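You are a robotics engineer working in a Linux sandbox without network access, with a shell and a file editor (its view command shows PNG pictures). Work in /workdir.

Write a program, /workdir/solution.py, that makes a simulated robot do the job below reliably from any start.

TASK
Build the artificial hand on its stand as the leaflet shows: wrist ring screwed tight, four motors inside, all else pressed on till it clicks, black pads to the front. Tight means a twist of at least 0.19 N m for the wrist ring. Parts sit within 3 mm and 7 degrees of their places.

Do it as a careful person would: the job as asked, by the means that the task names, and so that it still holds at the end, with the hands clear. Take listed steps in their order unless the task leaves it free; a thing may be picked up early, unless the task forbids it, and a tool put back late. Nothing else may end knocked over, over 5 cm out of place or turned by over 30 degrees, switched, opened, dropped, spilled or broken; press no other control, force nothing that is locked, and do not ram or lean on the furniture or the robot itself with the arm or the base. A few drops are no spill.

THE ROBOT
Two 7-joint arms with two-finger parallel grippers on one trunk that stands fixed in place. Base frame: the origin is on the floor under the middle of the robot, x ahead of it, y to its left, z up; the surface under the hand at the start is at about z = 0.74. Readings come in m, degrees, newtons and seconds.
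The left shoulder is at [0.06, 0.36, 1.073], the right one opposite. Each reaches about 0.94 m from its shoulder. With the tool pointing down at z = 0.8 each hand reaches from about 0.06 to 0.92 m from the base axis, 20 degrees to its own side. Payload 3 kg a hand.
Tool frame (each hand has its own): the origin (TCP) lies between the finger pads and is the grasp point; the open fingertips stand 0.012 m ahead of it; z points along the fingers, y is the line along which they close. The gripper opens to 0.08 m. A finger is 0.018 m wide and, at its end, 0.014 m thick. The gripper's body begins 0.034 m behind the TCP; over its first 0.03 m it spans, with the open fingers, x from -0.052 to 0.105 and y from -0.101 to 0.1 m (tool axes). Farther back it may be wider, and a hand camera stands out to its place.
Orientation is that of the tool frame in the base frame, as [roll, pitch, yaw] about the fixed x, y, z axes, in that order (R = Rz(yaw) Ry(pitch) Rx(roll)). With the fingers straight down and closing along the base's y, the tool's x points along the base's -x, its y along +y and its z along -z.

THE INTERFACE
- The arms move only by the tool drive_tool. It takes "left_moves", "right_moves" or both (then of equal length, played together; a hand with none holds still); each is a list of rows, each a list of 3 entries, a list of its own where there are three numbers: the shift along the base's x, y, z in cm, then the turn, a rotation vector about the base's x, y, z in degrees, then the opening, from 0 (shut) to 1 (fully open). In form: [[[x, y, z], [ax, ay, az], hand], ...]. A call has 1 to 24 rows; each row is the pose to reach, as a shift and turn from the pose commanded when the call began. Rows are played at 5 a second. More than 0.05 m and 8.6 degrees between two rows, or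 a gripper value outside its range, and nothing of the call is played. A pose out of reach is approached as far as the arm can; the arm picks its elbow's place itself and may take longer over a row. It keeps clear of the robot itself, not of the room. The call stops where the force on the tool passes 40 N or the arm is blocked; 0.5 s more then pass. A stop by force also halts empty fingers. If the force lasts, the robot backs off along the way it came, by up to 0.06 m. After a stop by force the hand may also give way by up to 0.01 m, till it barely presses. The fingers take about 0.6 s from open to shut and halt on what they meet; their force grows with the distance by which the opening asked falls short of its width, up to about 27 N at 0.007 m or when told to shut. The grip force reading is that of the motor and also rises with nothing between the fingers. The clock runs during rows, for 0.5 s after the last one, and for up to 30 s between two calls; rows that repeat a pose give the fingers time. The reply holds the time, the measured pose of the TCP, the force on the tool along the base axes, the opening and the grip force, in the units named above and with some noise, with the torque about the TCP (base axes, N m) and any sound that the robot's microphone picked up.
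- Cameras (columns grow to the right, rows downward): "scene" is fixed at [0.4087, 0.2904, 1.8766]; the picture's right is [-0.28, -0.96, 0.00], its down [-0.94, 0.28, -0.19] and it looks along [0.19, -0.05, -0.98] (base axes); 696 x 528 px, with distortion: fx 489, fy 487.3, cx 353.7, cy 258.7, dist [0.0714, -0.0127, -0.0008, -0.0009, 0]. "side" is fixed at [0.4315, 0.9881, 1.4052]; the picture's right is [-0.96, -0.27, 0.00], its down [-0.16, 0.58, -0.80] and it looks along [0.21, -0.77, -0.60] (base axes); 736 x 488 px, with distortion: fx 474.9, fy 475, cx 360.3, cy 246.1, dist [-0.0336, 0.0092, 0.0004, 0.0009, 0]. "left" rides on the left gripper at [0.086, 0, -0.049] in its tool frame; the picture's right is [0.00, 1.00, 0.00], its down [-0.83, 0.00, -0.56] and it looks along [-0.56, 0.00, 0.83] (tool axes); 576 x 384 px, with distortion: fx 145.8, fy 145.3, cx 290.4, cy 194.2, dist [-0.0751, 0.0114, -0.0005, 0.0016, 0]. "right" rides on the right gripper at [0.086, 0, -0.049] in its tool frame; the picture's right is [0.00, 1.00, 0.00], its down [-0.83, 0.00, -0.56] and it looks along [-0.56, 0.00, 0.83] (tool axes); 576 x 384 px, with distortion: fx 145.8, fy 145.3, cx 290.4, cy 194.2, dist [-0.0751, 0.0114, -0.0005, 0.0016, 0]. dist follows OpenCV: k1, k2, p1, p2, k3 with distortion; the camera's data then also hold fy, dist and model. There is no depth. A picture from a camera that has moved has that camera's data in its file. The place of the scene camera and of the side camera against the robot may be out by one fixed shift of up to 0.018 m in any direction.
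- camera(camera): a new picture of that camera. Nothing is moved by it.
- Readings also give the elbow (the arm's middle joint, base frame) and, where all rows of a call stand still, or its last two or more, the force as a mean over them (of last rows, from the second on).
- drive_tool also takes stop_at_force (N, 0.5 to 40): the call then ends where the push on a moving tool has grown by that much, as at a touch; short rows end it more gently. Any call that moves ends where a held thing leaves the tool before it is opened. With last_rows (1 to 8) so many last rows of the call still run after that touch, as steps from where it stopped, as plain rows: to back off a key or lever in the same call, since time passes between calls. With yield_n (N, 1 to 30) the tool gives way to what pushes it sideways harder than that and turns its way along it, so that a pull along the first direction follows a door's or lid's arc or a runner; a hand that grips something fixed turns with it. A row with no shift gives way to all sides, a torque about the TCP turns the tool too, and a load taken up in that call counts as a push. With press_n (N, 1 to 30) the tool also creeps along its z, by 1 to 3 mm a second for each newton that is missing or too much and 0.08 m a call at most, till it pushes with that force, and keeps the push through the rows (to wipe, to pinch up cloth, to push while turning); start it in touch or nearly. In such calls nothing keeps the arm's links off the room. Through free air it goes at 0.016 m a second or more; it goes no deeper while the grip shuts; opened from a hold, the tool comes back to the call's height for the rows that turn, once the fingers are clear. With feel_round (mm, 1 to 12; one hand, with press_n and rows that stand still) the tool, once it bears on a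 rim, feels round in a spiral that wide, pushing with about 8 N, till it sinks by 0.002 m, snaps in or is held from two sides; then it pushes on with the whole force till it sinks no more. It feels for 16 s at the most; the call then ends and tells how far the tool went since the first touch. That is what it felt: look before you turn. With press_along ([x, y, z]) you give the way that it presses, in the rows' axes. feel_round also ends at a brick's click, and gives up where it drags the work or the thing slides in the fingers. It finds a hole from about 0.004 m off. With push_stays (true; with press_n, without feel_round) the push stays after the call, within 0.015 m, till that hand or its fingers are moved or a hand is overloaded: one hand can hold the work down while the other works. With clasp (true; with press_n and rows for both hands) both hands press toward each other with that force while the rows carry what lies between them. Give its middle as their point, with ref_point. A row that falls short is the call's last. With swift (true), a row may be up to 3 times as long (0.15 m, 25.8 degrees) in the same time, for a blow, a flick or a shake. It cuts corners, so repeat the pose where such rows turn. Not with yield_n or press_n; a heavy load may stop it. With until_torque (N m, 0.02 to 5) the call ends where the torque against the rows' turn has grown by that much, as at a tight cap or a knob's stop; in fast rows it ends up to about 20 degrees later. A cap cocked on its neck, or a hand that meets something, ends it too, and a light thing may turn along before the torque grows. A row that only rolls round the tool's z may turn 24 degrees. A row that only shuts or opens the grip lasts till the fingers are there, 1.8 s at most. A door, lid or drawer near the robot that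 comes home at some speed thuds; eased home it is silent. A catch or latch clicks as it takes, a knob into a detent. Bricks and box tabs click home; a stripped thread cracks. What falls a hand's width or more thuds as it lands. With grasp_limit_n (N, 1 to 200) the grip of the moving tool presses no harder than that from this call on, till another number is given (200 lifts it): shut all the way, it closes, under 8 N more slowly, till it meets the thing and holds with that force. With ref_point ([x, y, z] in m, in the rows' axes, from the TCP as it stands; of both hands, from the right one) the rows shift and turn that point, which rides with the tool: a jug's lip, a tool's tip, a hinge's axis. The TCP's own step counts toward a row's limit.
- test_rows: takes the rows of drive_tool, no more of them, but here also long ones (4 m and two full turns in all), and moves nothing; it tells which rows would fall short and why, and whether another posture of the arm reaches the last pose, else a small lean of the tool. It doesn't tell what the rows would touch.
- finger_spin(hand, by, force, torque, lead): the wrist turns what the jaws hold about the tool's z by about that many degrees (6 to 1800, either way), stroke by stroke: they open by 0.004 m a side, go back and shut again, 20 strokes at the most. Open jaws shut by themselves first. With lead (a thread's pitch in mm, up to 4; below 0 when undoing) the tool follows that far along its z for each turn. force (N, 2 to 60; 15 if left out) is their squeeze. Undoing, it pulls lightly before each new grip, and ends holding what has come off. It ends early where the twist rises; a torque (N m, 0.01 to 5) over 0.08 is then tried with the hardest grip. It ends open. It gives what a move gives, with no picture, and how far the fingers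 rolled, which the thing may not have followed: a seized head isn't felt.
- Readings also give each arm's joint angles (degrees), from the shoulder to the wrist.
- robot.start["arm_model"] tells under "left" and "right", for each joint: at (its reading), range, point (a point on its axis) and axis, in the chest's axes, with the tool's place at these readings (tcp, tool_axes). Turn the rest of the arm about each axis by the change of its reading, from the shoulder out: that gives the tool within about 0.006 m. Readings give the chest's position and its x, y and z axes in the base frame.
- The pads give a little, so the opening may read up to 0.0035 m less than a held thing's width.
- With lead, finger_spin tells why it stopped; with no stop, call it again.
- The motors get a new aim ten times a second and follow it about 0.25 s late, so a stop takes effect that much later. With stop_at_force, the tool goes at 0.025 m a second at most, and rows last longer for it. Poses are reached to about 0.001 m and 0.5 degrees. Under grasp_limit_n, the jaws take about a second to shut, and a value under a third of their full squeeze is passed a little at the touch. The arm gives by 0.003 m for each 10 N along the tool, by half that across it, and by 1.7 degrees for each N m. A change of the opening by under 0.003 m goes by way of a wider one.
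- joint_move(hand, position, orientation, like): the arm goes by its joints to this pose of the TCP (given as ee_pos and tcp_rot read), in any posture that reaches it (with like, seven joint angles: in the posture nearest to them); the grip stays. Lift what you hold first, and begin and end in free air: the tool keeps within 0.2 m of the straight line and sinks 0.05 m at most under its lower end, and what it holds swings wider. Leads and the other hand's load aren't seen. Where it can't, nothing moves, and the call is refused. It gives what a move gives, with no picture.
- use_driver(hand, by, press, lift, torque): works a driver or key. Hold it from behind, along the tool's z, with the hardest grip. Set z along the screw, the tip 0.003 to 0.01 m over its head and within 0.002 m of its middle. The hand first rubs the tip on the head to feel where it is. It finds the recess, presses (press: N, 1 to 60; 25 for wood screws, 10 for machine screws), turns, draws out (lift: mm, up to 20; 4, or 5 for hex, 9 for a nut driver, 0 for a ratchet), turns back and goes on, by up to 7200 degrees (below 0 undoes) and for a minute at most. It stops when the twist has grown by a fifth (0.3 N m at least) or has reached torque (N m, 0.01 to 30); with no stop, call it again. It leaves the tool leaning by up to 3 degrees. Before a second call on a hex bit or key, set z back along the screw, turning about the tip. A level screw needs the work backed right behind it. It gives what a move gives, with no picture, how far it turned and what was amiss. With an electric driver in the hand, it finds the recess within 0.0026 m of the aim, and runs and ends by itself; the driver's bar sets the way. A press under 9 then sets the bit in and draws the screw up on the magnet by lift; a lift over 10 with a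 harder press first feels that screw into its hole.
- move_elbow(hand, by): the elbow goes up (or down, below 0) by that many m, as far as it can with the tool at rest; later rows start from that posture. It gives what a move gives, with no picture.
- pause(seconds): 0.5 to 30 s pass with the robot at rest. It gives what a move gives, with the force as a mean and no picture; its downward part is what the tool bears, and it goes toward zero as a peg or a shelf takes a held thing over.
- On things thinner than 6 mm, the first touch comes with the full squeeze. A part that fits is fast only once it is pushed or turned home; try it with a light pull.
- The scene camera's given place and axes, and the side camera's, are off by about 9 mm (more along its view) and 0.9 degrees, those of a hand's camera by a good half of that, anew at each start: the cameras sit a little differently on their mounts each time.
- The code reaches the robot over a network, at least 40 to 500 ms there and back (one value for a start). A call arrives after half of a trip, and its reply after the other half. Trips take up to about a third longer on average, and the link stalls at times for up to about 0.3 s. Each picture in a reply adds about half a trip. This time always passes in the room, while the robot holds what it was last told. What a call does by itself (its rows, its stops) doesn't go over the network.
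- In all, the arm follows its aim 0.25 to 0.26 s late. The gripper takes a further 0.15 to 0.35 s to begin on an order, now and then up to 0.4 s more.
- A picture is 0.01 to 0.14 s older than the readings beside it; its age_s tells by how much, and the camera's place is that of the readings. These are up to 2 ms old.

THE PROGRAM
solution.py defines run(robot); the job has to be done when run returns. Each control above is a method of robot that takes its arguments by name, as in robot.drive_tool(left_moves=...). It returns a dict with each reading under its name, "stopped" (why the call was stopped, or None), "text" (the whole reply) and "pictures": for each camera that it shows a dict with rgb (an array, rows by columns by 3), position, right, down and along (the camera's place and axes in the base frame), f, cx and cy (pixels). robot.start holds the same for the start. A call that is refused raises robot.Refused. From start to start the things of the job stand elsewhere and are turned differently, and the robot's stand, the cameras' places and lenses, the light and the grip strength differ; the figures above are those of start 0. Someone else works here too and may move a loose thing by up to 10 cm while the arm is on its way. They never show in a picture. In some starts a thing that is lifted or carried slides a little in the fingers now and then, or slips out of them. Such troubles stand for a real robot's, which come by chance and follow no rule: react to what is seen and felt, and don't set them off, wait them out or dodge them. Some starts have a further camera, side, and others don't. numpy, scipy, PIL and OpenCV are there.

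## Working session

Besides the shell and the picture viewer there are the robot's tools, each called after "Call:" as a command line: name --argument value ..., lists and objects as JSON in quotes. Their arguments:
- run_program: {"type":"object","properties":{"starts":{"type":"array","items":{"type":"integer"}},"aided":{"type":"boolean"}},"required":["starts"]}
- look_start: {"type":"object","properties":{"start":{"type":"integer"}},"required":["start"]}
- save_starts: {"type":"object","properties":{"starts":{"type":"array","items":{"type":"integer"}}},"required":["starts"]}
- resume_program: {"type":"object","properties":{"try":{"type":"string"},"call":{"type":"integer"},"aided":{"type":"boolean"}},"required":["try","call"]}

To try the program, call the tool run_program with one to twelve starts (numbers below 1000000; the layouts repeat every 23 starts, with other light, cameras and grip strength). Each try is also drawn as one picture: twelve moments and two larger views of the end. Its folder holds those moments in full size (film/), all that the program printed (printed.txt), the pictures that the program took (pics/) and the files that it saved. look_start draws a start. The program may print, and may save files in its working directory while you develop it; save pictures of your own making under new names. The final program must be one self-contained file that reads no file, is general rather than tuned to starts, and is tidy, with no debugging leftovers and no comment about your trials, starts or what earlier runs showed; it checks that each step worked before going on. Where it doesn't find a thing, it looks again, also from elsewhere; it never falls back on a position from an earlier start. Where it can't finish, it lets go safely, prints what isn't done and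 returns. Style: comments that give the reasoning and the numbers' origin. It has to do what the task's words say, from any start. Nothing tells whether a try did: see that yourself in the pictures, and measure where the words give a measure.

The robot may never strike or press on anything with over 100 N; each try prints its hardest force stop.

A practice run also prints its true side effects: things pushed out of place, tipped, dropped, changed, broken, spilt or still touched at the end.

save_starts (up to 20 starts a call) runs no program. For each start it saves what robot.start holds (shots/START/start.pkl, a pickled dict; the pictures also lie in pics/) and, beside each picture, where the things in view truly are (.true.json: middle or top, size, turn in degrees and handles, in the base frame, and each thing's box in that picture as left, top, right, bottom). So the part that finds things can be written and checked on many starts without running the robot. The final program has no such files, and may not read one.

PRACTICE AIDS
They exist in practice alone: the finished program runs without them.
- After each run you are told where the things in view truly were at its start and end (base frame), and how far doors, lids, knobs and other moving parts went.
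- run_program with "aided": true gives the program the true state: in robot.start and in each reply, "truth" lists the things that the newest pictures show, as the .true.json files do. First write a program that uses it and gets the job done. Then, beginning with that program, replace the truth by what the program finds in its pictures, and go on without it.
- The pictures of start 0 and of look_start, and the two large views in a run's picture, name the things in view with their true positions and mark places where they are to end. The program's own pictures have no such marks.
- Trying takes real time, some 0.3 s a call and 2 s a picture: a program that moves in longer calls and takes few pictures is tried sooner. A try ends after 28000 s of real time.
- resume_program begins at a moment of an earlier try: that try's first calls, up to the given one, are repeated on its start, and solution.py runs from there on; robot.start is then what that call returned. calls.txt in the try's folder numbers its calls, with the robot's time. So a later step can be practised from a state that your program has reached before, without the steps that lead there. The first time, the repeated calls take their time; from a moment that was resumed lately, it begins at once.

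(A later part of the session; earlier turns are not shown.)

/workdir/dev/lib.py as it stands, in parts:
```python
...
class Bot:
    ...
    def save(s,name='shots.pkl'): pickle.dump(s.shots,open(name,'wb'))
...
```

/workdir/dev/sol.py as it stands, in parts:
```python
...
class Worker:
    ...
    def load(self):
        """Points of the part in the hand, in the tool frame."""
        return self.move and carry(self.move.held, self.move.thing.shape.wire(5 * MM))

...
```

Call:
run_program --starts '[100,101,102,103,104,105]'

```text
start 100: the program ran to its end; ended at 974 s after 457 calls; force stops 0; side effects: none; picture: runs/050_start100/film.png
truly, at the start (base frame, m): finger motor middle [0.721, 0.512, 0.759], turned -92.0 degrees; finger motor middle [0.719, 0.466, 0.759], turned -92.0 degrees; finger motor middle [0.717, 0.42, 0.759], turned -92.0 degrees; finger motor middle [0.715, 0.374, 0.759], turned -92.0 degrees; wrist ring middle [0.635, 0.278, 0.75], turned -96.0 degrees; hand palm middle [0.85, 0.407, 0.777], turned -103.0 degrees; knuckle bar middle [0.765, 0.038, 0.758], turned -132.0 degrees; finger link middle [0.72, 0.637, 0.765], turned 124.0 degrees; fingertip middle [0.814, -0.149, 0.762], turned -2.0 degrees; finger link middle [0.71, 0.689, 0.765], turned 11.0 degrees; fingertip middle [0.762, -0.054, 0.762], turned 96.0 degrees; finger link middle [0.705, 0.279, 0.765], turned 53.0 degrees; fingertip middle [0.54, 0.2, 0.762], turned -15.0 degrees; finger link middle [0.603, 0.2, 0.765], turned 168.0 degrees; fingertip middle [0.804, -0.231, 0.762], turned 14.0 degrees; thumb link middle [0.811, 0.175, 0.774], turned 19.0 degrees
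truly, at the end (base frame, m): finger motor middle [0.76, 0.129, 0.866], turned -120.0 degrees; finger motor middle [0.76, 0.17, 0.866], turned -125.0 degrees; finger motor middle [0.76, 0.15, 0.866], turned -125.0 degrees; finger motor middle [0.76, 0.192, 0.866], turned -111.0 degrees; wrist ring middle [0.76, 0.16, 0.786], turned -99.0 degrees; hand palm middle [0.768, 0.148, 0.834], turned -90.0 degrees; knuckle bar middle [0.759, 0.16, 0.89], turned -90.0 degrees; finger link middle [0.759, 0.17, 0.92], turned -90.0 degrees; fingertip middle [0.757, 0.191, 0.954], turned -90.0 degrees; finger link middle [0.759, 0.149, 0.923], turned -90.0 degrees; fingertip middle [0.757, 0.15, 0.961], turned -90.0 degrees; finger link middle [0.759, 0.191, 0.916], turned -90.0 degrees; fingertip middle [0.757, 0.129, 0.958], turned -91.0 degrees; finger link middle [0.759, 0.128, 0.92], turned -90.0 degrees; fingertip middle [0.757, 0.17, 0.958], turned -90.0 degrees; thumb link middle [0.756, 0.096, 0.851], turned -90.0 degrees
knuckle bar: the knuckle bar has slid down, and hangs by a thinner piece
Every part is fitted.

start 101: the program ran to its end; ended at 788 s after 371 calls; force stops 0; side effects: none; picture: runs/050_start101/film.png
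truly, at the start (base frame, m): finger motor middle [0.744, 0.588, 0.759], turned -88.0 degrees; finger motor middle [0.746, 0.542, 0.759], turned -88.0 degrees; finger motor middle [0.747, 0.496, 0.759], turned -88.0 degrees; finger motor middle [0.66, 0.259, 0.757], turned 25.0 degrees; wrist ring middle [0.805, 0.288, 0.75], turned -11.0 degrees; hand palm middle [0.865, 0.484, 0.777], turned -48.0 degrees; knuckle bar middle [0.668, 0.039, 0.758], turned -151.0 degrees; finger link middle [0.685, 0.527, 0.749], turned 143.0 degrees; fingertip middle [0.654, 0.208, 0.762], turned 114.0 degrees; finger link middle [0.553, 0.465, 0.765], turned -155.0 degrees; fingertip middle [0.586, 0.224, 0.762], turned 27.0 degrees; finger link middle [0.645, 0.697, 0.765], turned 13.0 degrees; fingertip middle [0.723, -0.113, 0.762], turned 163.0 degrees; finger link middle [0.663, 0.154, 0.765], turned -42.0 degrees; fingertip middle [0.748, 0.015, 0.762], turned 163.0 degrees; thumb link middle [0.707, 0.692, 0.762], turned 15.0 degrees
truly, at the end (base frame, m): finger motor middle [0.76, 0.15, 0.866], turned -134.0 degrees; finger motor middle [0.76, 0.128, 0.866], turned -117.0 degrees; finger motor middle [0.76, 0.171, 0.866], turned -132.0 degrees; finger motor middle [0.76, 0.192, 0.866], turned 9.0 degrees; wrist ring middle [0.76, 0.16, 0.786], turned -17.0 degrees; hand palm middle [0.768, 0.147, 0.834], turned -90.0 degrees; knuckle bar middle [0.759, 0.16, 0.89], turned -90.0 degrees; finger link middle [0.759, 0.192, 0.916], turned -90.0 degrees; fingertip middle [0.757, 0.129, 0.958], turned -91.0 degrees; finger link middle [0.759, 0.128, 0.92], turned -90.0 degrees; fingertip middle [0.757, 0.15, 0.961], turned -90.0 degrees; finger link middle [0.759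, 0.149, 0.923], turned -90.0 degrees; fingertip middle [0.757, 0.171, 0.958], turned -90.0 degrees; finger link middle [0.759, 0.17, 0.92], turned -90.0 degrees; fingertip middle [0.757, 0.191, 0.954], turned -90.0 degrees; thumb link middle [0.756, 0.096, 0.851], turned -91.0 degrees
Every part is fitted.

start 102: the program ran to its end; ended at 869 s after 422 calls; force stops 0; side effects: none; picture: runs/050_start102/film.png
truly, at the start (base frame, m): finger motor middle [0.811, 0.477, 0.759], turned -72.0 degrees; finger motor middle [0.826, 0.433, 0.759], turned -72.0 degrees; finger motor middle [0.84, 0.389, 0.759], turned -72.0 degrees; finger motor middle [0.695, 0.255, 0.757], turned 105.0 degrees; wrist ring middle [0.569, 0.16, 0.75], turned -88.0 degrees; hand palm middle [0.701, 0.005, 0.777], turned -28.0 degrees; knuckle bar middle [0.753, 0.219, 0.758], turned 94.0 degrees; finger link middle [0.555, 0.446, 0.765], turned 138.0 degrees; fingertip middle [0.56, 0.003, 0.762], turned 90.0 degrees; finger link middle [0.559, 0.321, 0.765], turned -148.0 degrees; fingertip middle [0.785, -0.178, 0.762], turned 60.0 degrees; finger link middle [0.725, 0.11, 0.777], turned 35.0 degrees; fingertip middle [0.636, 0.129, 0.762], turned -163.0 degrees; finger link middle [0.667, 0.186, 0.765], turned -17.0 degrees; fingertip middle [0.744, -0.076, 0.762], turned -68.0 degrees; thumb link middle [0.568, 0.511, 0.762], turned 22.0 degrees
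truly, at the end (base frame, m): finger motor middle [0.76, 0.099, 0.866], turned -107.0 degrees; finger motor middle [0.76, 0.079, 0.866], turned -94.0 degrees; finger motor middle [0.76, 0.142, 0.866], turned -107.0 degrees; finger motor middle [0.76, 0.12, 0.866], turned 89.0 degrees; wrist ring middle [0.76, 0.11, 0.786], turned 90.0 degrees; hand palm middle [0.768, 0.098, 0.834], turned -89.0 degrees; knuckle bar middle [0.759, 0.11, 0.89], turned -90.0 degrees; finger link middle [0.759, 0.141, 0.916], turned -90.0 degrees; fingertip middle [0.757, 0.078, 0.958], turned -89.0 degrees; finger link middle [0.759, 0.078, 0.92], turned -90.0 degrees; fingertip middle [0.757, 0.141, 0.954], turned -89.0 degrees; finger link middle [0.759, 0.099, 0.923], turned -90.0 degrees; fingertip middle [0.757, 0.099, 0.961], turned -90.0 degrees; finger link middle [0.759, 0.121, 0.92], turned -90.0 degrees; fingertip middle [0.757, 0.12, 0.958], turned -90.0 degrees; thumb link middle [0.757, 0.046, 0.851], turned -90.0 degrees
Every part is fitted.

start 103: the program ran to its end; ended at 896 s after 438 calls; force stops 0; side effects: none; picture: runs/050_start103/film.png
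truly, at the start (base frame, m): finger motor middle [0.683, 0.581, 0.757], turned -70.0 degrees; finger motor middle [0.855, 0.54, 0.759], turned -82.0 degrees; finger motor middle [0.861, 0.495, 0.759], turned -82.0 degrees; finger motor middle [0.772, 0.338, 0.757], turned 65.0 degrees; wrist ring middle [0.69, 0.269, 0.75], turned 20.0 degrees; hand palm middle [0.855, 0.296, 0.777], turned 7.0 degrees; knuckle bar middle [0.797, -0.097, 0.758], turned -71.0 degrees; finger link middle [0.772, 0.55, 0.765], turned -10.0 degrees; fingertip middle [0.806, 0.07, 0.762], turned -86.0 degrees; finger link middle [0.609, 0.294, 0.765], turned -106.0 degrees; fingertip middle [0.63, 0.144, 0.762], turned -160.0 degrees; finger link middle [0.834, 0.601, 0.777], turned -118.0 degrees; fingertip middle [0.78, -0.214, 0.762], turned 36.0 degrees; finger link middle [0.552, 0.043, 0.765], turned -154.0 degrees; fingertip middle [0.55, -0.177, 0.762], turned -130.0 degrees; thumb link middle [0.555, 0.477, 0.762], turned -172.0 degrees
truly, at the end (base frame, m): finger motor middle [0.76, 0.191, 0.866], turned 95.0 degrees; finger motor middle [0.76, 0.17, 0.866], turned -165.0 degrees; finger motor middle [0.76, 0.149, 0.866], turned -158.0 degrees; finger motor middle [0.76, 0.128, 0.866], turned 59.0 degrees; wrist ring middle [0.76, 0.16, 0.786], turned -150.0 degrees; hand palm middle [0.768, 0.148, 0.834], turned -90.0 degrees; knuckle bar middle [0.759, 0.16, 0.89], turned -90.0 degrees; finger link middle [0.759, 0.149, 0.923], turned -90.0 degrees; fingertip middle [0.757, 0.15, 0.961], turned -90.0 degrees; finger link middle [0.759, 0.17, 0.92], turned -90.0 degrees; fingertip middle [0.757, 0.17, 0.958], turned -90.0 degrees; finger link middle [0.759, 0.191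, 0.916], turned -90.0 degrees; fingertip middle [0.757, 0.191, 0.954], turned -90.0 degrees; finger link middle [0.759, 0.128, 0.92], turned -89.0 degrees; fingertip middle [0.757, 0.129, 0.958], turned -91.0 degrees; thumb link middle [0.756, 0.096, 0.851], turned -90.0 degrees
motor: the motor slipped out
Every part is fitted.

start 104: the program ran to its end; ended at 894 s after 404 calls; force stops 0; side effects: none; picture: runs/050_start104/film.png
truly, at the start (base frame, m): finger motor middle [0.789, 0.611, 0.759], turned -87.0 degrees; finger motor middle [0.791, 0.565, 0.759], turned -87.0 degrees; finger motor middle [0.793, 0.519, 0.759], turned -87.0 degrees; finger motor middle [0.868, 0.355, 0.757], turned -44.0 degrees; wrist ring middle [0.714, 0.23, 0.75], turned -26.0 degrees; hand palm middle [0.85, 0.276, 0.777], turned 159.0 degrees; knuckle bar middle [0.757, -0.165, 0.758], turned -117.0 degrees; finger link middle [0.563, 0.28, 0.765], turned 41.0 degrees; fingertip middle [0.668, 0.118, 0.762], turned 21.0 degrees; finger link middle [0.553, 0.46, 0.765], turned -171.0 degrees; fingertip middle [0.574, 0.053, 0.762], turned 134.0 degrees; finger link middle [0.727, 0.293, 0.765], turned 116.0 degrees; fingertip middle [0.82, -0.326, 0.762], turned 119.0 degrees; finger link middle [0.566, 0.655, 0.765], turned -63.0 degrees; fingertip middle [0.618, 0.063, 0.762], turned 29.0 degrees; thumb link middle [0.616, 0.201, 0.762], turned 144.0 degrees
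truly, at the end (base frame, m): finger motor middle [0.76, 0.17, 0.866], turned -140.0 degrees; finger motor middle [0.761, 0.129, 0.866], turned -115.0 degrees; finger motor middle [0.76, 0.15, 0.866], turned -125.0 degrees; finger motor middle [0.76, 0.192, 0.866], turned -110.0 degrees; wrist ring middle [0.76, 0.16, 0.786], turned -27.0 degrees; hand palm middle [0.768, 0.148, 0.834], turned -90.0 degrees; knuckle bar middle [0.759, 0.16, 0.89], turned -90.0 degrees; finger link middle [0.759, 0.15, 0.923], turned -90.0 degrees; fingertip middle [0.757, 0.171, 0.958], turned -90.0 degrees; finger link middle [0.759, 0.17, 0.92], turned -90.0 degrees; fingertip middle [0.757, 0.128, 0.958], turned -89.0 degrees; finger link middle [0.759, 0.192, 0.916], turned -90.0 degrees; fingertip middle [0.757, 0.191, 0.954], turned -90.0 degrees; finger link middle [0.759, 0.129, 0.92], turned -90.0 degrees; fingertip middle [0.757, 0.15, 0.961], turned -90.0 degrees; thumb link middle [0.757, 0.096, 0.851], turned -90.0 degrees
thumb link: the thumb link is not where it was
Every part is fitted.

start 105: the program ran to its end; ended at 1092 s after 498 calls; force stops 0; side effects: none; picture: runs/050_start105/film.png
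truly, at the start (base frame, m): finger motor middle [0.77, 0.508, 0.757], turned 117.0 degrees; finger motor middle [0.713, 0.475, 0.759], turned -94.0 degrees; finger motor middle [0.71, 0.429, 0.759], turned -94.0 degrees; finger motor middle [0.708, 0.383, 0.759], turned -94.0 degrees; wrist ring middle [0.724, 0.274, 0.75], turned -57.0 degrees; hand palm middle [0.58, 0.217, 0.777], turned -14.0 degrees; knuckle bar middle [0.839, 0.2, 0.758], turned 85.0 degrees; finger link middle [0.833, 0.439, 0.765], turned -72.0 degrees; fingertip middle [0.689, 0.18, 0.762], turned -140.0 degrees; finger link middle [0.901, 0.59, 0.765], turned 159.0 degrees; fingertip middle [0.832, 0.039, 0.762], turned 119.0 degrees; finger link middle [0.56, 0.614, 0.765], turned 34.0 degrees; fingertip middle [0.637, 0.017, 0.762], turned -10.0 degrees; finger link middle [0.755, 0.195, 0.765], turned 87.0 degrees; fingertip middle [0.71, -0.088, 0.762], turned -176.0 degrees; thumb link middle [0.551, 0.497, 0.762], turned -44.0 degrees
truly, at the end (base frame, m): finger motor middle [0.76, 0.141, 0.866], turned 81.0 degrees; finger motor middle [0.76, 0.078, 0.866], turned -120.0 degrees; finger motor middle [0.76, 0.099, 0.866], turned -134.0 degrees; finger motor middle [0.76, 0.121, 0.866], turned -117.0 degrees; wrist ring middle [0.76, 0.11, 0.786], turned -63.0 degrees; hand palm middle [0.768, 0.098, 0.834], turned -90.0 degrees; knuckle bar middle [0.759, 0.11, 0.89], turned -89.0 degrees; finger link middle [0.759, 0.1, 0.923], turned -90.0 degrees; fingertip middle [0.757, 0.141, 0.954], turned -90.0 degrees; finger link middle [0.759, 0.141, 0.916], turned -90.0 degrees; fingertip middle [0.757, 0.078, 0.958], turned -89.0 degrees; finger link middle [0.759, 0.078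, 0.92], turned -90.0 degrees; fingertip middle [0.757, 0.099, 0.961], turned -90.0 degrees; finger link middle [0.759, 0.121, 0.92], turned -90.0 degrees; fingertip middle [0.757, 0.121, 0.958], turned -91.0 degrees; thumb link middle [0.756, 0.046, 0.851], turned -90.0 degrees
finger link: the finger link has slid down, and hangs by a thinner piece
finger link: the finger link did not go home
Every part is fitted.
```

View /workdir/runs/050_start100/film.png

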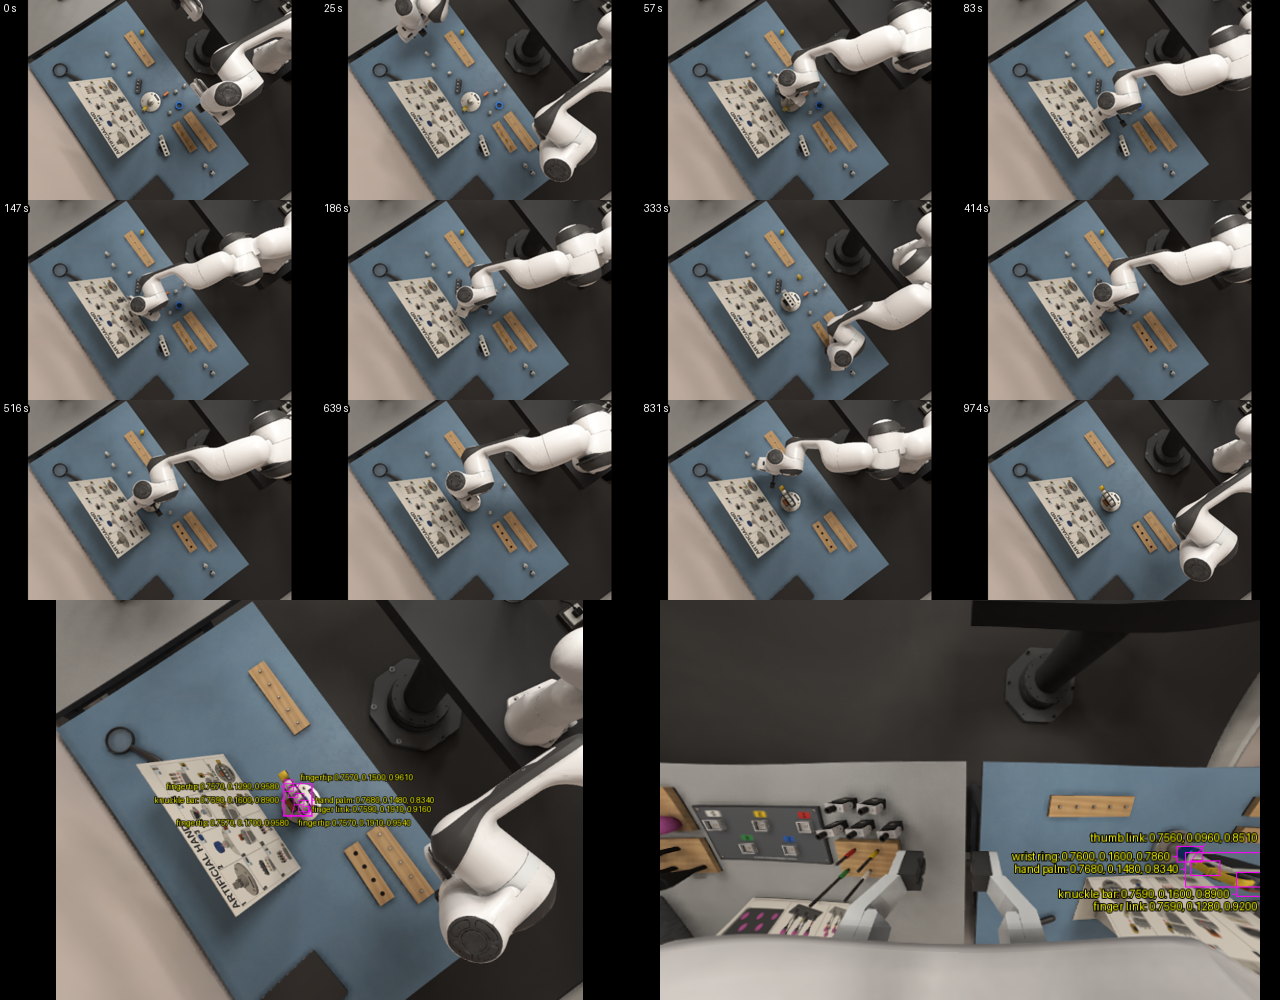

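View /workdir/runs/050_start105/film.png

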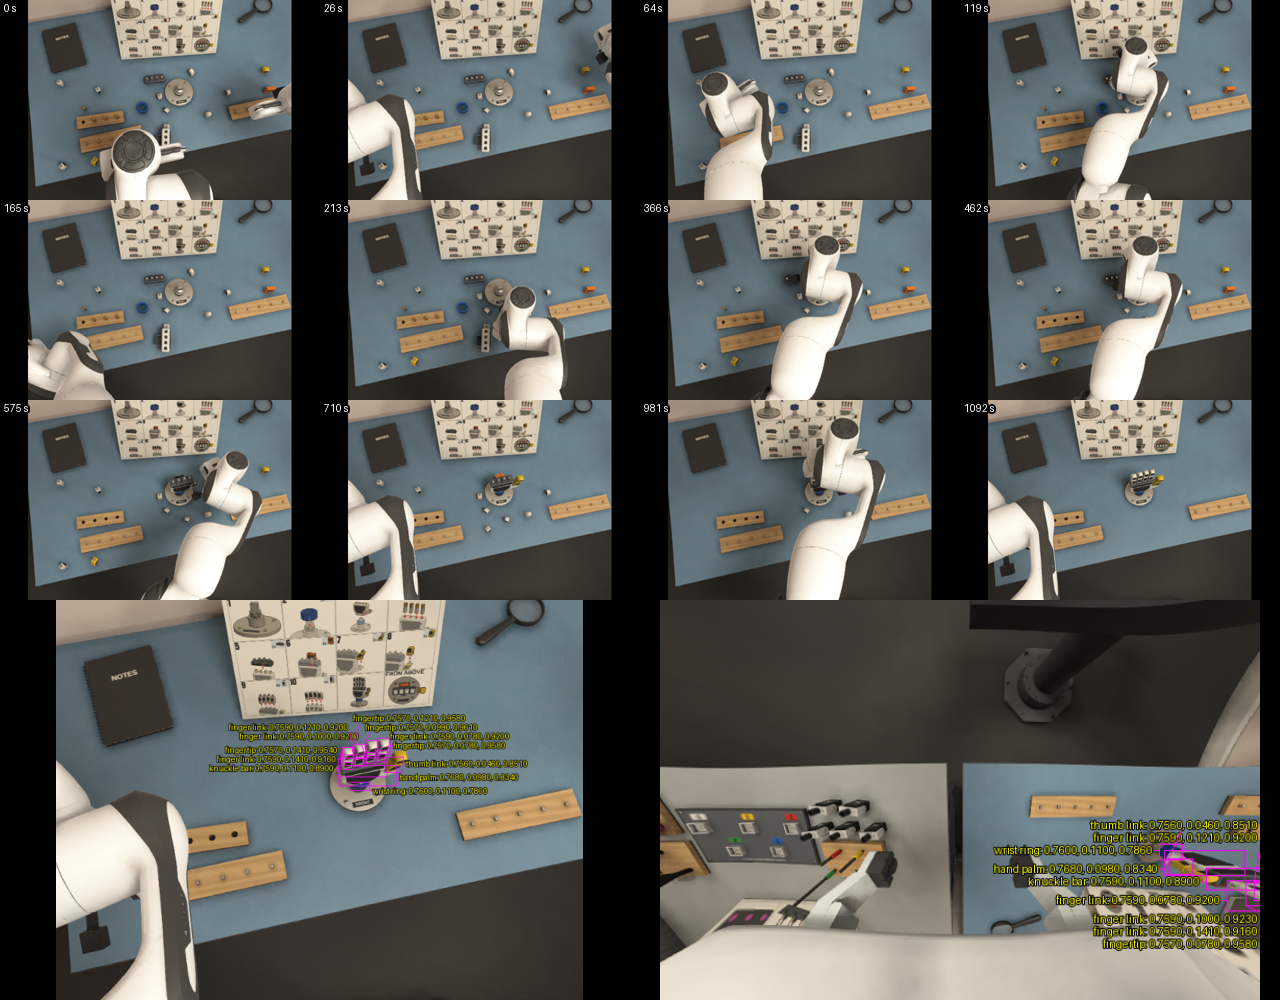

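```bash
cd /workdir; for s in 100 101 102 103 104 105; do echo == $s; cat runs/050_start$s/printed.txt; ls runs/050_start$s/film; done | head -150
```

```text
== 100
knuckle bar: the knuckle bar has slid down, and hangs by a thinner piece
Every part is fitted.
00_0s.png
01_25s.png
02_57s.png
03_83s.png
04_147s.png
05_186s.png
06_333s.png
07_414s.png
08_516s.png
09_639s.png
10_831s.png
11_974s.png
== 101
Every part is fitted.
00_0s.png
01_24s.png
02_51s.png
03_69s.png
04_130s.png
05_169s.png
06_295s.png
07_366s.png
08_453s.png
09_534s.png
10_661s.png
11_788s.png
== 102
Every part is fitted.
00_0s.png
01_26s.png
02_53s.png
03_76s.png
04_144s.png
05_180s.png
06_287s.png
07_386s.png
08_486s.png
09_569s.png
10_706s.png
11_869s.png
== 103
motor: the motor slipped out
Every part is fitted.
00_0s.png
01_24s.png
02_48s.png
03_72s.png
04_138s.png
05_176s.png
06_321s.png
07_402s.png
08_500s.png
09_621s.png
10_766s.png
11_896s.png
== 104
thumb link: the thumb link is not where it was
Every part is fitted.
00_0s.png
01_26s.png
02_52s.png
03_77s.png
04_145s.png
05_183s.png
06_319s.png
07_396s.png
08_492s.png
09_613s.png
10_760s.png
11_894s.png
== 105
finger link: the finger link has slid down, and hangs by a thinner piece
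finger link: the finger link did not go home
Every part is fitted.
00_0s.png
01_26s.png
02_64s.png
03_119s.png
04_165s.png
05_213s.png
06_366s.png
07_462s.png
08_575s.png
09_710s.png
10_981s.png
11_1092s.png
```

```bash
cd /workdir; ls runs/050_start100/pics | tail -8; python - <<'E'
from PIL import Image
import glob, json, numpy as np, os
def crop(run):
    f=sorted(glob.glob(run+'/pics/*scene*.png'))[-1]
    j=json.load(open(f[:-4]+'.json'))
    return f,j
f,j=crop('runs/050_start100'); print(f,{k:j[k] for k in j if k!='rgb'})
print(Image.open(sorted(glob.glob('runs/050_start100/film/*'))[-1]).size)
E
```

```text
480_right.json
480_right.png
489_left.json
489_left.png
494_left.json
494_left.png
497_left.json
497_left.png
runs/050_start100/pics/000_scene.png {'position': [0.757, 0.2981, 1.8774], 'right': [-0.812, 0.5836, 0.0], 'down': [0.5784, 0.8048, -0.133], 'along': [-0.0776, -0.108, -0.9911], 'f': 491.6, 'cx': 353.7, 'cy': 258.7, 'fy': 489.9, 'dist': [0.0714, -0.0127, -0.0008, -0.0009, 0], 'model': 'radial', 'age_s': 0.049}
(640, 400)
```

```bash
cd /workdir; mkdir -p v; python - <<'E'
from PIL import Image, ImageDraw
import glob, json, numpy as np, os
runs=['runs/050_start%d'%s for s in range(100,106)]
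W=Image.new('RGB',(1500,1000))
for i,r in enumerate(runs):
    fs=sorted(glob.glob(r+'/pics/*left.png'))
    f=fs[-1]
    im=Image.open(f).convert('RGB')
    j=json.load(open(f[:-4]+'.json'))
    y=0.16 if r[-3:] in('100','101','103','104') else 0.11
    p=np.array([0.76,y-0.02,0.88])-j['position']
    u=j['cx']+j['f']*(p@j['right'])/(p@j['along']); v=j['cy']+j['f']*(p@j['down'])/(p@j['along'])
    c=im.crop((int(u-100),int(v-100),int(u+100),int(v+100))).resize((500,500),Image.LANCZOS)
    ImageDraw.Draw(c).text((4,4),f[5:],fill='yellow')
    W.paste(c,((i%3)*500,(i//3)*500))
W.save('v/end050.png')
E
```

```text
(no output)
```

View /workdir/v/end050.png

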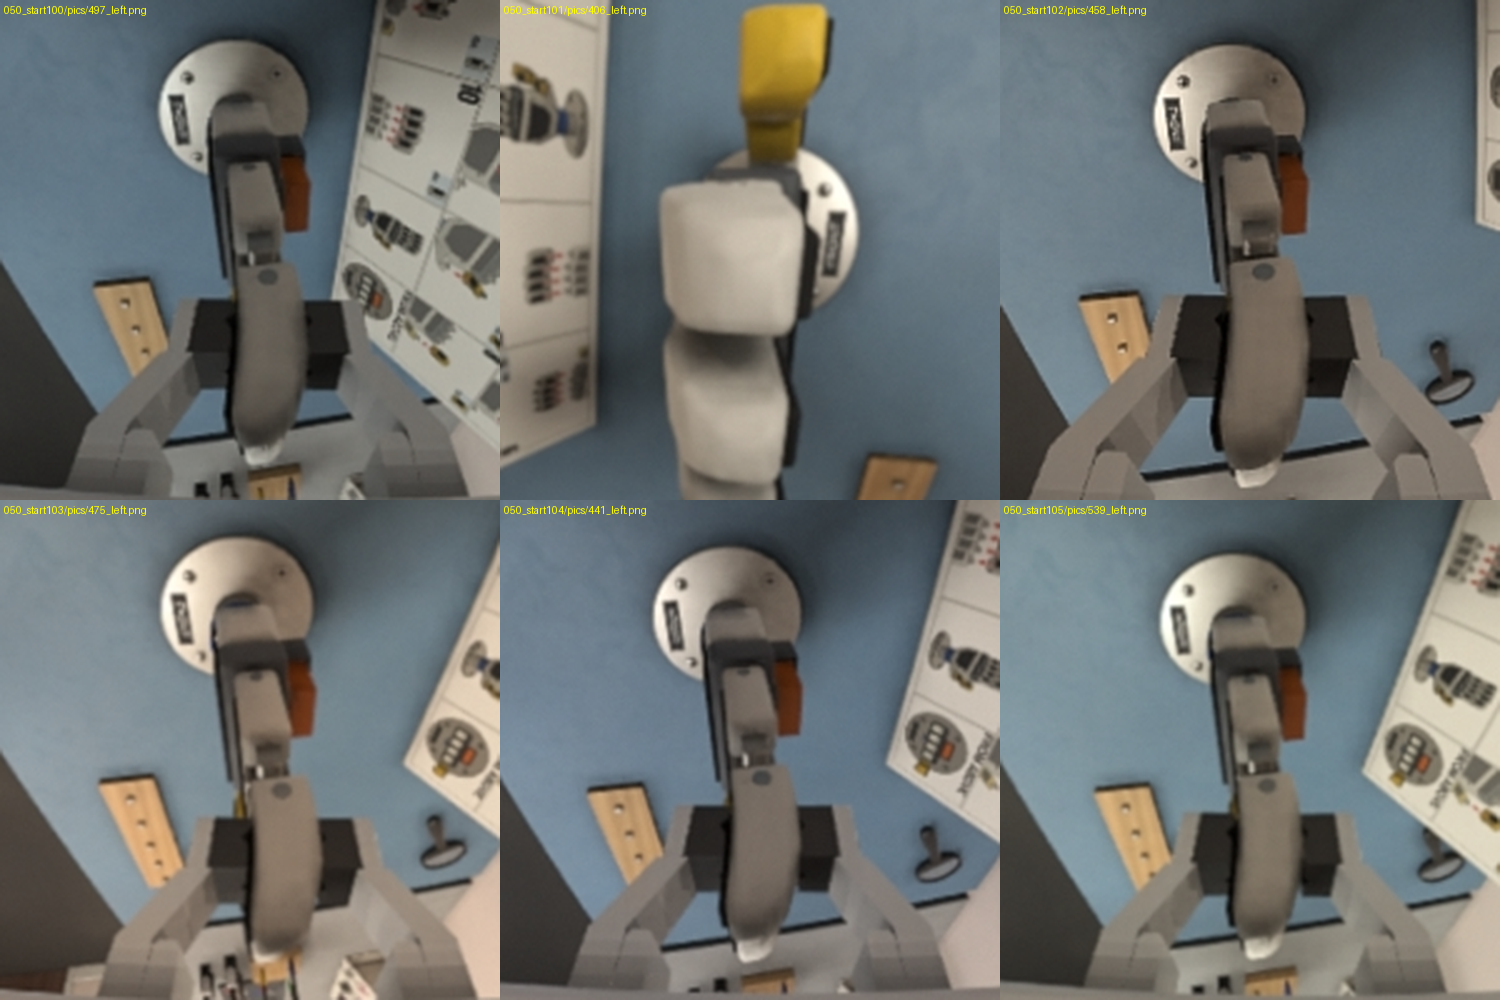

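```bash
cd /workdir; cat > dev/endcrop.py <<'E'
import sys, glob, json, numpy as np
from PIL import Image, ImageDraw
runs=sys.argv[2:]
W=Image.new('RGB',(1500,1000))
for i,r in enumerate(runs):
    f=sorted(glob.glob(r+'/film/*'))[-1]
    im=Image.open(f).convert('RGB')
    j=json.load(open(r+'/pics/000_scene.json'))
    w0,h0=Image.open(r+'/pics/000_scene.png').size
    s=im.size[1]/h0; ox=(im.size[0]-w0*s)/2
    p=np.array([0.76,0.12,0.86])-j['position']
    u=j['cx']+j['f']*(p@j['right'])/(p@j['along']); v=j['cy']+j['f']*(p@j['down'])/(p@j['along'])
    u=u*s+ox; v*=s
    c=im.crop((int(u-55),int(v-55),int(u+55),int(v+55))).resize((500,500),Image.LANCZOS)
    ImageDraw.Draw(c).text((4,4),f[5:],fill='yellow')
    W.paste(c,((i%3)*500,(i//3)*500))
W.save(sys.argv[1])
E
python dev/endcrop.py v/end050b.png runs/050_start10{0,1,2,3,4,5}
```

```text
(no output)
```

View /workdir/v/end050b.png

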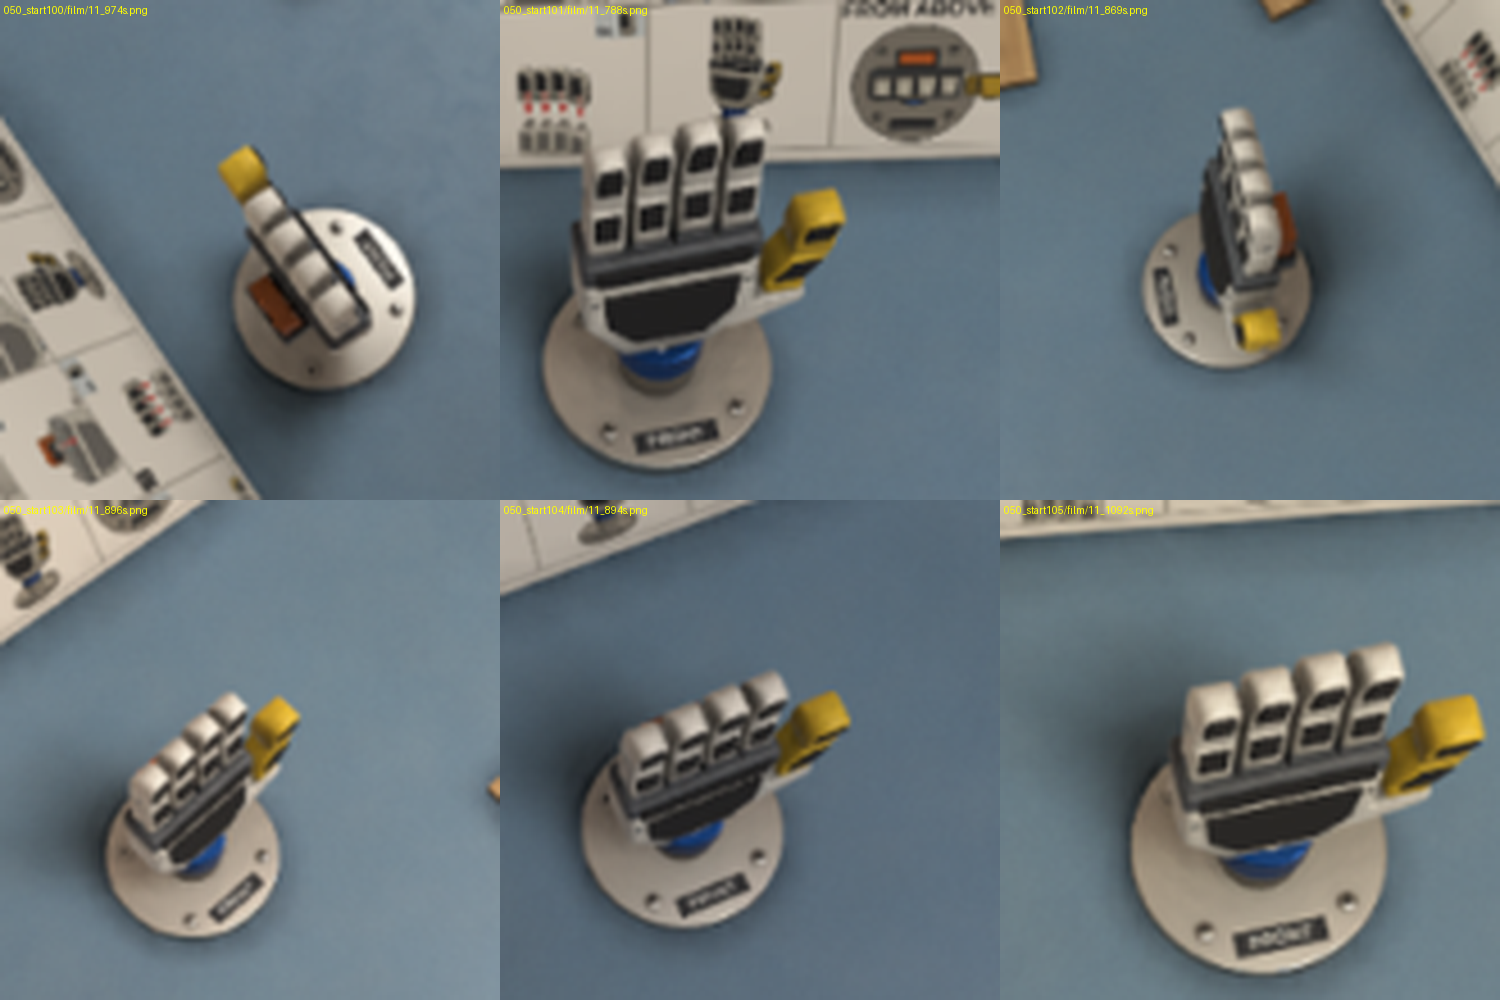

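Call:
run_program --starts '[106,107,108,109,110,111]'

```text
start 106: the program ran to its end; ended at 1050 s after 524 calls; force stops 0; side effects: none; picture: runs/051_start106/film.png
truly, at the start (base frame, m): finger motor middle [0.741, 0.573, 0.757], turned 58.0 degrees; finger motor middle [0.835, 0.51, 0.759], turned -64.0 degrees; finger motor middle [0.856, 0.469, 0.759], turned -64.0 degrees; finger motor middle [0.876, 0.427, 0.759], turned -64.0 degrees; wrist ring middle [0.722, 0.274, 0.75], turned 153.0 degrees; hand palm middle [0.842, 0.158, 0.777], turned 158.0 degrees; knuckle bar middle [0.59, 0.045, 0.758], turned 12.0 degrees; finger link middle [0.549, 0.297, 0.765], turned -146.0 degrees; fingertip middle [0.672, 0.061, 0.762], turned -108.0 degrees; finger link middle [0.673, 0.131, 0.765], turned 71.0 degrees; fingertip middle [0.802, -0.103, 0.762], turned -107.0 degrees; finger link middle [0.635, 0.182, 0.765], turned -2.0 degrees; fingertip middle [0.542, -0.044, 0.762], turned 134.0 degrees; finger link middle [0.664, 0.628, 0.765], turned -14.0 degrees; fingertip middle [0.554, -0.143, 0.762], turned -80.0 degrees; thumb link middle [0.606, 0.127, 0.762], turned 89.0 degrees
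truly, at the end (base frame, m): finger motor middle [0.76, 0.079, 0.866], turned 23.0 degrees; finger motor middle [0.76, 0.142, 0.866], turned -126.0 degrees; finger motor middle [0.76, 0.099, 0.866], turned -107.0 degrees; finger motor middle [0.76, 0.121, 0.866], turned -113.0 degrees; wrist ring middle [0.76, 0.11, 0.786], turned 146.0 degrees; hand palm middle [0.768, 0.098, 0.834], turned -90.0 degrees; knuckle bar middle [0.759, 0.11, 0.89], turned -90.0 degrees; finger link middle [0.759, 0.079, 0.92], turned -90.0 degrees; fingertip middle [0.757, 0.12, 0.958], turned -90.0 degrees; finger link middle [0.759, 0.141, 0.916], turned -89.0 degrees; fingertip middle [0.757, 0.142, 0.954], turned -90.0 degrees; finger link middle [0.759, 0.12, 0.92], turned -90.0 degrees; fingertip middle [0.757, 0.079, 0.958], turned -90.0 degrees; finger link middle [0.759, 0.099, 0.923], turned -90.0 degrees; fingertip middle [0.757, 0.099, 0.961], turned -90.0 degrees; thumb link middle [0.757, 0.046, 0.851], turned -90.0 degrees
motor: the motor slipped out
battery: the battery slipped out
fingertip: the fingertip slipped out
Every part is fitted.

start 107: the program ran to its end; ended at 976 s after 460 calls; force stops 0; side effects: none; picture: runs/051_start107/film.png
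truly, at the start (base frame, m): finger motor middle [0.878, 0.587, 0.757], turned -147.0 degrees; finger motor middle [0.76, 0.473, 0.759], turned -90.0 degrees; finger motor middle [0.76, 0.427, 0.759], turned -90.0 degrees; finger motor middle [0.76, 0.381, 0.759], turned -90.0 degrees; wrist ring middle [0.832, 0.313, 0.75], turned -93.0 degrees; hand palm middle [0.948, 0.37, 0.777], turned -95.0 degrees; knuckle bar middle [0.656, 0.036, 0.758], turned 173.0 degrees; finger link middle [0.784, 0.219, 0.765], turned 42.0 degrees; fingertip middle [0.64, 0.153, 0.762], turned -77.0 degrees; finger link middle [0.697, 0.501, 0.765], turned -150.0 degrees; fingertip middle [0.702, -0.228, 0.762], turned 133.0 degrees; finger link middle [0.595, 0.182, 0.765], turned -29.0 degrees; fingertip middle [0.724, -0.078, 0.762], turned -137.0 degrees; finger link middle [0.687, 0.613, 0.765], turned -174.0 degrees; fingertip middle [0.741, -0.137, 0.762], turned -23.0 degrees; thumb link middle [0.696, 0.429, 0.762], turned 131.0 degrees
truly, at the end (base frame, m): finger motor middle [0.76, 0.121, 0.866], turned 124.0 degrees; finger motor middle [0.76, 0.079, 0.866], turned -112.0 degrees; finger motor middle [0.76, 0.099, 0.866], turned -131.0 degrees; finger motor middle [0.76, 0.142, 0.866], turned 44.0 degrees; wrist ring middle [0.76, 0.11, 0.786], turned -95.0 degrees; hand palm middle [0.768, 0.097, 0.834], turned -90.0 degrees; knuckle bar middle [0.759, 0.11, 0.89], turned -88.0 degrees; finger link middle [0.758, 0.141, 0.916], turned -90.0 degrees; fingertip middle [0.758, 0.078, 0.958], turned -89.0 degrees; finger link middle [0.76, 0.079, 0.92], turned -90.0 degrees; fingertip middle [0.756, 0.141, 0.954], turned -90.0 degrees; finger link middle [0.759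, 0.099, 0.923], turned -90.0 degrees; fingertip middle [0.757, 0.099, 0.961], turned -90.0 degrees; finger link middle [0.759, 0.12, 0.92], turned -90.0 degrees; fingertip middle [0.757, 0.121, 0.958], turned -90.0 degrees; thumb link middle [0.756, 0.046, 0.851], turned -90.0 degrees
motor: the motor slipped out
motor: the motor slipped out
finger link: stopped in row 6 (left hand): the force on the tool changed by as much as was asked; the commanded pose now lies on the row's line, as far along as the tool got
Every part is fitted.

start 108: the program ran to its end; ended at 915 s after 468 calls; force stops 0; side effects: none; picture: runs/051_start108/film.png
truly, at the start (base frame, m): finger motor middle [0.737, 0.567, 0.759], turned -67.0 degrees; finger motor middle [0.755, 0.524, 0.759], turned -67.0 degrees; finger motor middle [0.772, 0.482, 0.759], turned -67.0 degrees; finger motor middle [0.724, 0.333, 0.757], turned 105.0 degrees; wrist ring middle [0.671, 0.3, 0.75], turned 102.0 degrees; hand palm middle [0.676, 0.181, 0.777], turned 84.0 degrees; knuckle bar middle [0.809, -0.004, 0.758], turned 128.0 degrees; finger link middle [0.553, 0.5, 0.765], turned 118.0 degrees; fingertip middle [0.572, 0.005, 0.762], turned 144.0 degrees; finger link middle [0.885, 0.33, 0.765], turned -84.0 degrees; fingertip middle [0.752, 0.112, 0.774], turned 177.0 degrees; finger link middle [0.55, 0.143, 0.765], turned -52.0 degrees; fingertip middle [0.661, -0.001, 0.762], turned 90.0 degrees; finger link middle [0.833, 0.304, 0.765], turned 89.0 degrees; fingertip middle [0.689, -0.276, 0.749], turned 81.0 degrees; thumb link middle [0.781, 0.371, 0.762], turned 110.0 degrees
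truly, at the end (base frame, m): finger motor middle [0.76, 0.192, 0.866], turned -108.0 degrees; finger motor middle [0.76, 0.171, 0.866], turned -113.0 degrees; finger motor middle [0.76, 0.149, 0.866], turned -107.0 degrees; finger motor middle [0.761, 0.128, 0.866], turned 91.0 degrees; wrist ring middle [0.76, 0.16, 0.786], turned 27.0 degrees; hand palm middle [0.768, 0.148, 0.834], turned -89.0 degrees; knuckle bar middle [0.759, 0.16, 0.89], turned -90.0 degrees; finger link middle [0.759, 0.149, 0.923], turned -90.0 degrees; fingertip middle [0.757, 0.17, 0.958], turned -89.0 degrees; finger link middle [0.759, 0.191, 0.916], turned -90.0 degrees; fingertip middle [0.757, 0.128, 0.958], turned -89.0 degrees; finger link middle [0.759, 0.128, 0.92], turned -90.0 degrees; fingertip middle [0.757, 0.149, 0.961], turned -90.0 degrees; finger link middle [0.759, 0.17, 0.92], turned -90.0 degrees; fingertip middle [0.757, 0.191, 0.954], turned -90.0 degrees; thumb link middle [0.757, 0.096, 0.851], turned -89.0 degrees
finger link: the finger link slipped out
Every part is fitted.

start 109: the program ran to its end; ended at 914 s after 460 calls; force stops 0; side effects: none; picture: runs/051_start109/film.png
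truly, at the start (base frame, m): finger motor middle [0.716, 0.624, 0.757], turned 108.0 degrees; finger motor middle [0.786, 0.554, 0.759], turned -83.0 degrees; finger motor middle [0.791, 0.508, 0.759], turned -83.0 degrees; finger motor middle [0.797, 0.462, 0.759], turned -83.0 degrees; wrist ring middle [0.823, 0.305, 0.75], turned -173.0 degrees; hand palm middle [0.888, 0.186, 0.777], turned 73.0 degrees; knuckle bar middle [0.652, 0.149, 0.758], turned -169.0 degrees; finger link middle [0.723, 0.662, 0.75], turned -151.0 degrees; fingertip middle [0.719, -0.37, 0.762], turned -138.0 degrees; finger link middle [0.66, 0.628, 0.765], turned 25.0 degrees; fingertip middle [0.755, -0.307, 0.762], turned 146.0 degrees; finger link middle [0.601, 0.627, 0.765], turned 168.0 degrees; fingertip middle [0.614, -0.238, 0.762], turned 20.0 degrees; finger link middle [0.703, 0.3, 0.765], turned -66.0 degrees; fingertip middle [0.614, -0.194, 0.762], turned -98.0 degrees; thumb link middle [0.704, 0.082, 0.762], turned -111.0 degrees
truly, at the end (base frame, m): finger motor middle [0.81, 0.17, 0.866], turned 53.0 degrees; finger motor middle [0.81, 0.15, 0.866], turned -130.0 degrees; finger motor middle [0.81, 0.129, 0.866], turned -114.0 degrees; finger motor middle [0.81, 0.191, 0.866], turned -113.0 degrees; wrist ring middle [0.81, 0.16, 0.786], turned -174.0 degrees; hand palm middle [0.818, 0.147, 0.834], turned -90.0 degrees; knuckle bar middle [0.809, 0.16, 0.89], turned -90.0 degrees; finger link middle [0.809, 0.191, 0.916], turned -90.0 degrees; fingertip middle [0.807, 0.17, 0.958], turned -89.0 degrees; finger link middle [0.809, 0.149, 0.923], turned -90.0 degrees; fingertip middle [0.807, 0.149, 0.961], turned -90.0 degrees; finger link middle [0.809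, 0.17, 0.92], turned -90.0 degrees; fingertip middle [0.807, 0.191, 0.954], turned -90.0 degrees; finger link middle [0.809, 0.128, 0.92], turned -90.0 degrees; fingertip middle [0.807, 0.129, 0.958], turned -90.0 degrees; thumb link middle [0.806, 0.096, 0.851], turned -90.0 degrees
knuckle bar: the knuckle bar slipped out
Every part is fitted.

start 110: the program ran to its end; ended at 1083 s after 481 calls; force stops 0; side effects: none; picture: runs/051_start110/film.png
truly, at the start (base frame, m): finger motor middle [0.764, 0.493, 0.759], turned -95.0 degrees; finger motor middle [0.76, 0.447, 0.759], turned -95.0 degrees; finger motor middle [0.756, 0.401, 0.759], turned -95.0 degrees; finger motor middle [0.698, 0.318, 0.757], turned 173.0 degrees; wrist ring middle [0.588, 0.192, 0.75], turned 82.0 degrees; hand palm middle [0.804, 0.188, 0.777], turned 122.0 degrees; knuckle bar middle [0.685, -0.01, 0.758], turned 27.0 degrees; finger link middle [0.617, 0.58, 0.765], turned -37.0 degrees; fingertip middle [0.745, -0.173, 0.762], turned -123.0 degrees; finger link middle [0.834, 0.303, 0.765], turned -73.0 degrees; fingertip middle [0.748, -0.099, 0.762], turned -1.0 degrees; finger link middle [0.837, 0.385, 0.75], turned -111.0 degrees; fingertip middle [0.555, -0.164, 0.762], turned -167.0 degrees; finger link middle [0.657, 0.126, 0.765], turned 99.0 degrees; fingertip middle [0.865, -0.145, 0.762], turned 21.0 degrees; thumb link middle [0.855, 0.428, 0.762], turned -109.0 degrees
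truly, at the end (base frame, m): finger motor middle [0.76, 0.099, 0.866], turned -133.0 degrees; finger motor middle [0.76, 0.079, 0.866], turned -117.0 degrees; finger motor middle [0.76, 0.121, 0.866], turned -126.0 degrees; finger motor middle [0.76, 0.142, 0.866], turned 150.0 degrees; wrist ring middle [0.76, 0.11, 0.786], turned 88.0 degrees; hand palm middle [0.768, 0.098, 0.834], turned -90.0 degrees; knuckle bar middle [0.759, 0.11, 0.89], turned -89.0 degrees; finger link middle [0.759, 0.078, 0.92], turned -90.0 degrees; fingertip middle [0.757, 0.12, 0.958], turned -90.0 degrees; finger link middle [0.759, 0.099, 0.923], turned -90.0 degrees; fingertip middle [0.757, 0.099, 0.961], turned -90.0 degrees; finger link middle [0.759, 0.141, 0.916], turned -90.0 degrees; fingertip middle [0.757, 0.078, 0.958], turned -89.0 degrees; finger link middle [0.759, 0.12, 0.92], turned -90.0 degrees; fingertip middle [0.757, 0.141, 0.954], turned -90.0 degrees; thumb link middle [0.756, 0.046, 0.851], turned -90.0 degrees
finger link: the finger link has shifted too far in the fingers
Every part is fitted.

start 111: the program ran to its end; ended at 819 s after 407 calls; force stops 0; side effects: none; picture: runs/051_start111/film.png
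truly, at the start (base frame, m): finger motor middle [0.762, 0.581, 0.759], turned -92.0 degrees; finger motor middle [0.761, 0.535, 0.759], turned -92.0 degrees; finger motor middle [0.76, 0.489, 0.759], turned -92.0 degrees; finger motor middle [0.801, 0.292, 0.757], turned 148.0 degrees; wrist ring middle [0.639, 0.271, 0.75], turned -16.0 degrees; hand palm middle [0.535, 0.376, 0.777], turned 93.0 degrees; knuckle bar middle [0.761, 0.042, 0.758], turned 168.0 degrees; finger link middle [0.877, 0.534, 0.765], turned -103.0 degrees; fingertip middle [0.575, 0.227, 0.762], turned -36.0 degrees; finger link middle [0.839, 0.668, 0.765], turned 69.0 degrees; fingertip middle [0.586, 0.087, 0.762], turned -163.0 degrees; finger link middle [0.6, 0.545, 0.775], turned 137.0 degrees; fingertip middle [0.787, -0.134, 0.762], turned -135.0 degrees; finger link middle [0.686, 0.536, 0.765], turned 92.0 degrees; fingertip middle [0.772, -0.057, 0.762], turned -62.0 degrees; thumb link middle [0.618, 0.016, 0.762], turned -124.0 degrees
truly, at the end (base frame, m): finger motor middle [0.761, 0.149, 0.866], turned -149.0 degrees; finger motor middle [0.76, 0.17, 0.866], turned -129.0 degrees; finger motor middle [0.76, 0.129, 0.866], turned -116.0 degrees; finger motor middle [0.76, 0.191, 0.866], turned 137.0 degrees; wrist ring middle [0.76, 0.16, 0.786], turned -4.0 degrees; hand palm middle [0.768, 0.148, 0.834], turned -90.0 degrees; knuckle bar middle [0.759, 0.16, 0.89], turned -90.0 degrees; finger link middle [0.759, 0.191, 0.916], turned -90.0 degrees; fingertip middle [0.757, 0.149, 0.961], turned -90.0 degrees; finger link middle [0.759, 0.17, 0.92], turned -89.0 degrees; fingertip middle [0.757, 0.129, 0.958], turned -90.0 degrees; finger link middle [0.759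, 0.128, 0.92], turned -90.0 degrees; fingertip middle [0.757, 0.191, 0.954], turned -90.0 degrees; finger link middle [0.759, 0.149, 0.923], turned -90.0 degrees; fingertip middle [0.757, 0.17, 0.958], turned -90.0 degrees; thumb link middle [0.756, 0.096, 0.851], turned -91.0 degrees
Every part is fitted.
```

```bash
cd /workdir; python dev/endcrop.py v/end051b.png runs/051_start1{06,07,08,09,10,11}; grep -n -i "changed by as much\|stopped" runs/051_start107/calls.txt | head -20; head -5 runs/051_start107/calls.txt
```

```text
1 2.6 s drive_tool
2 6.2 s drive_tool
3 6.3 s camera
4 8.8 s drive_tool
5 8.9 s camera
```

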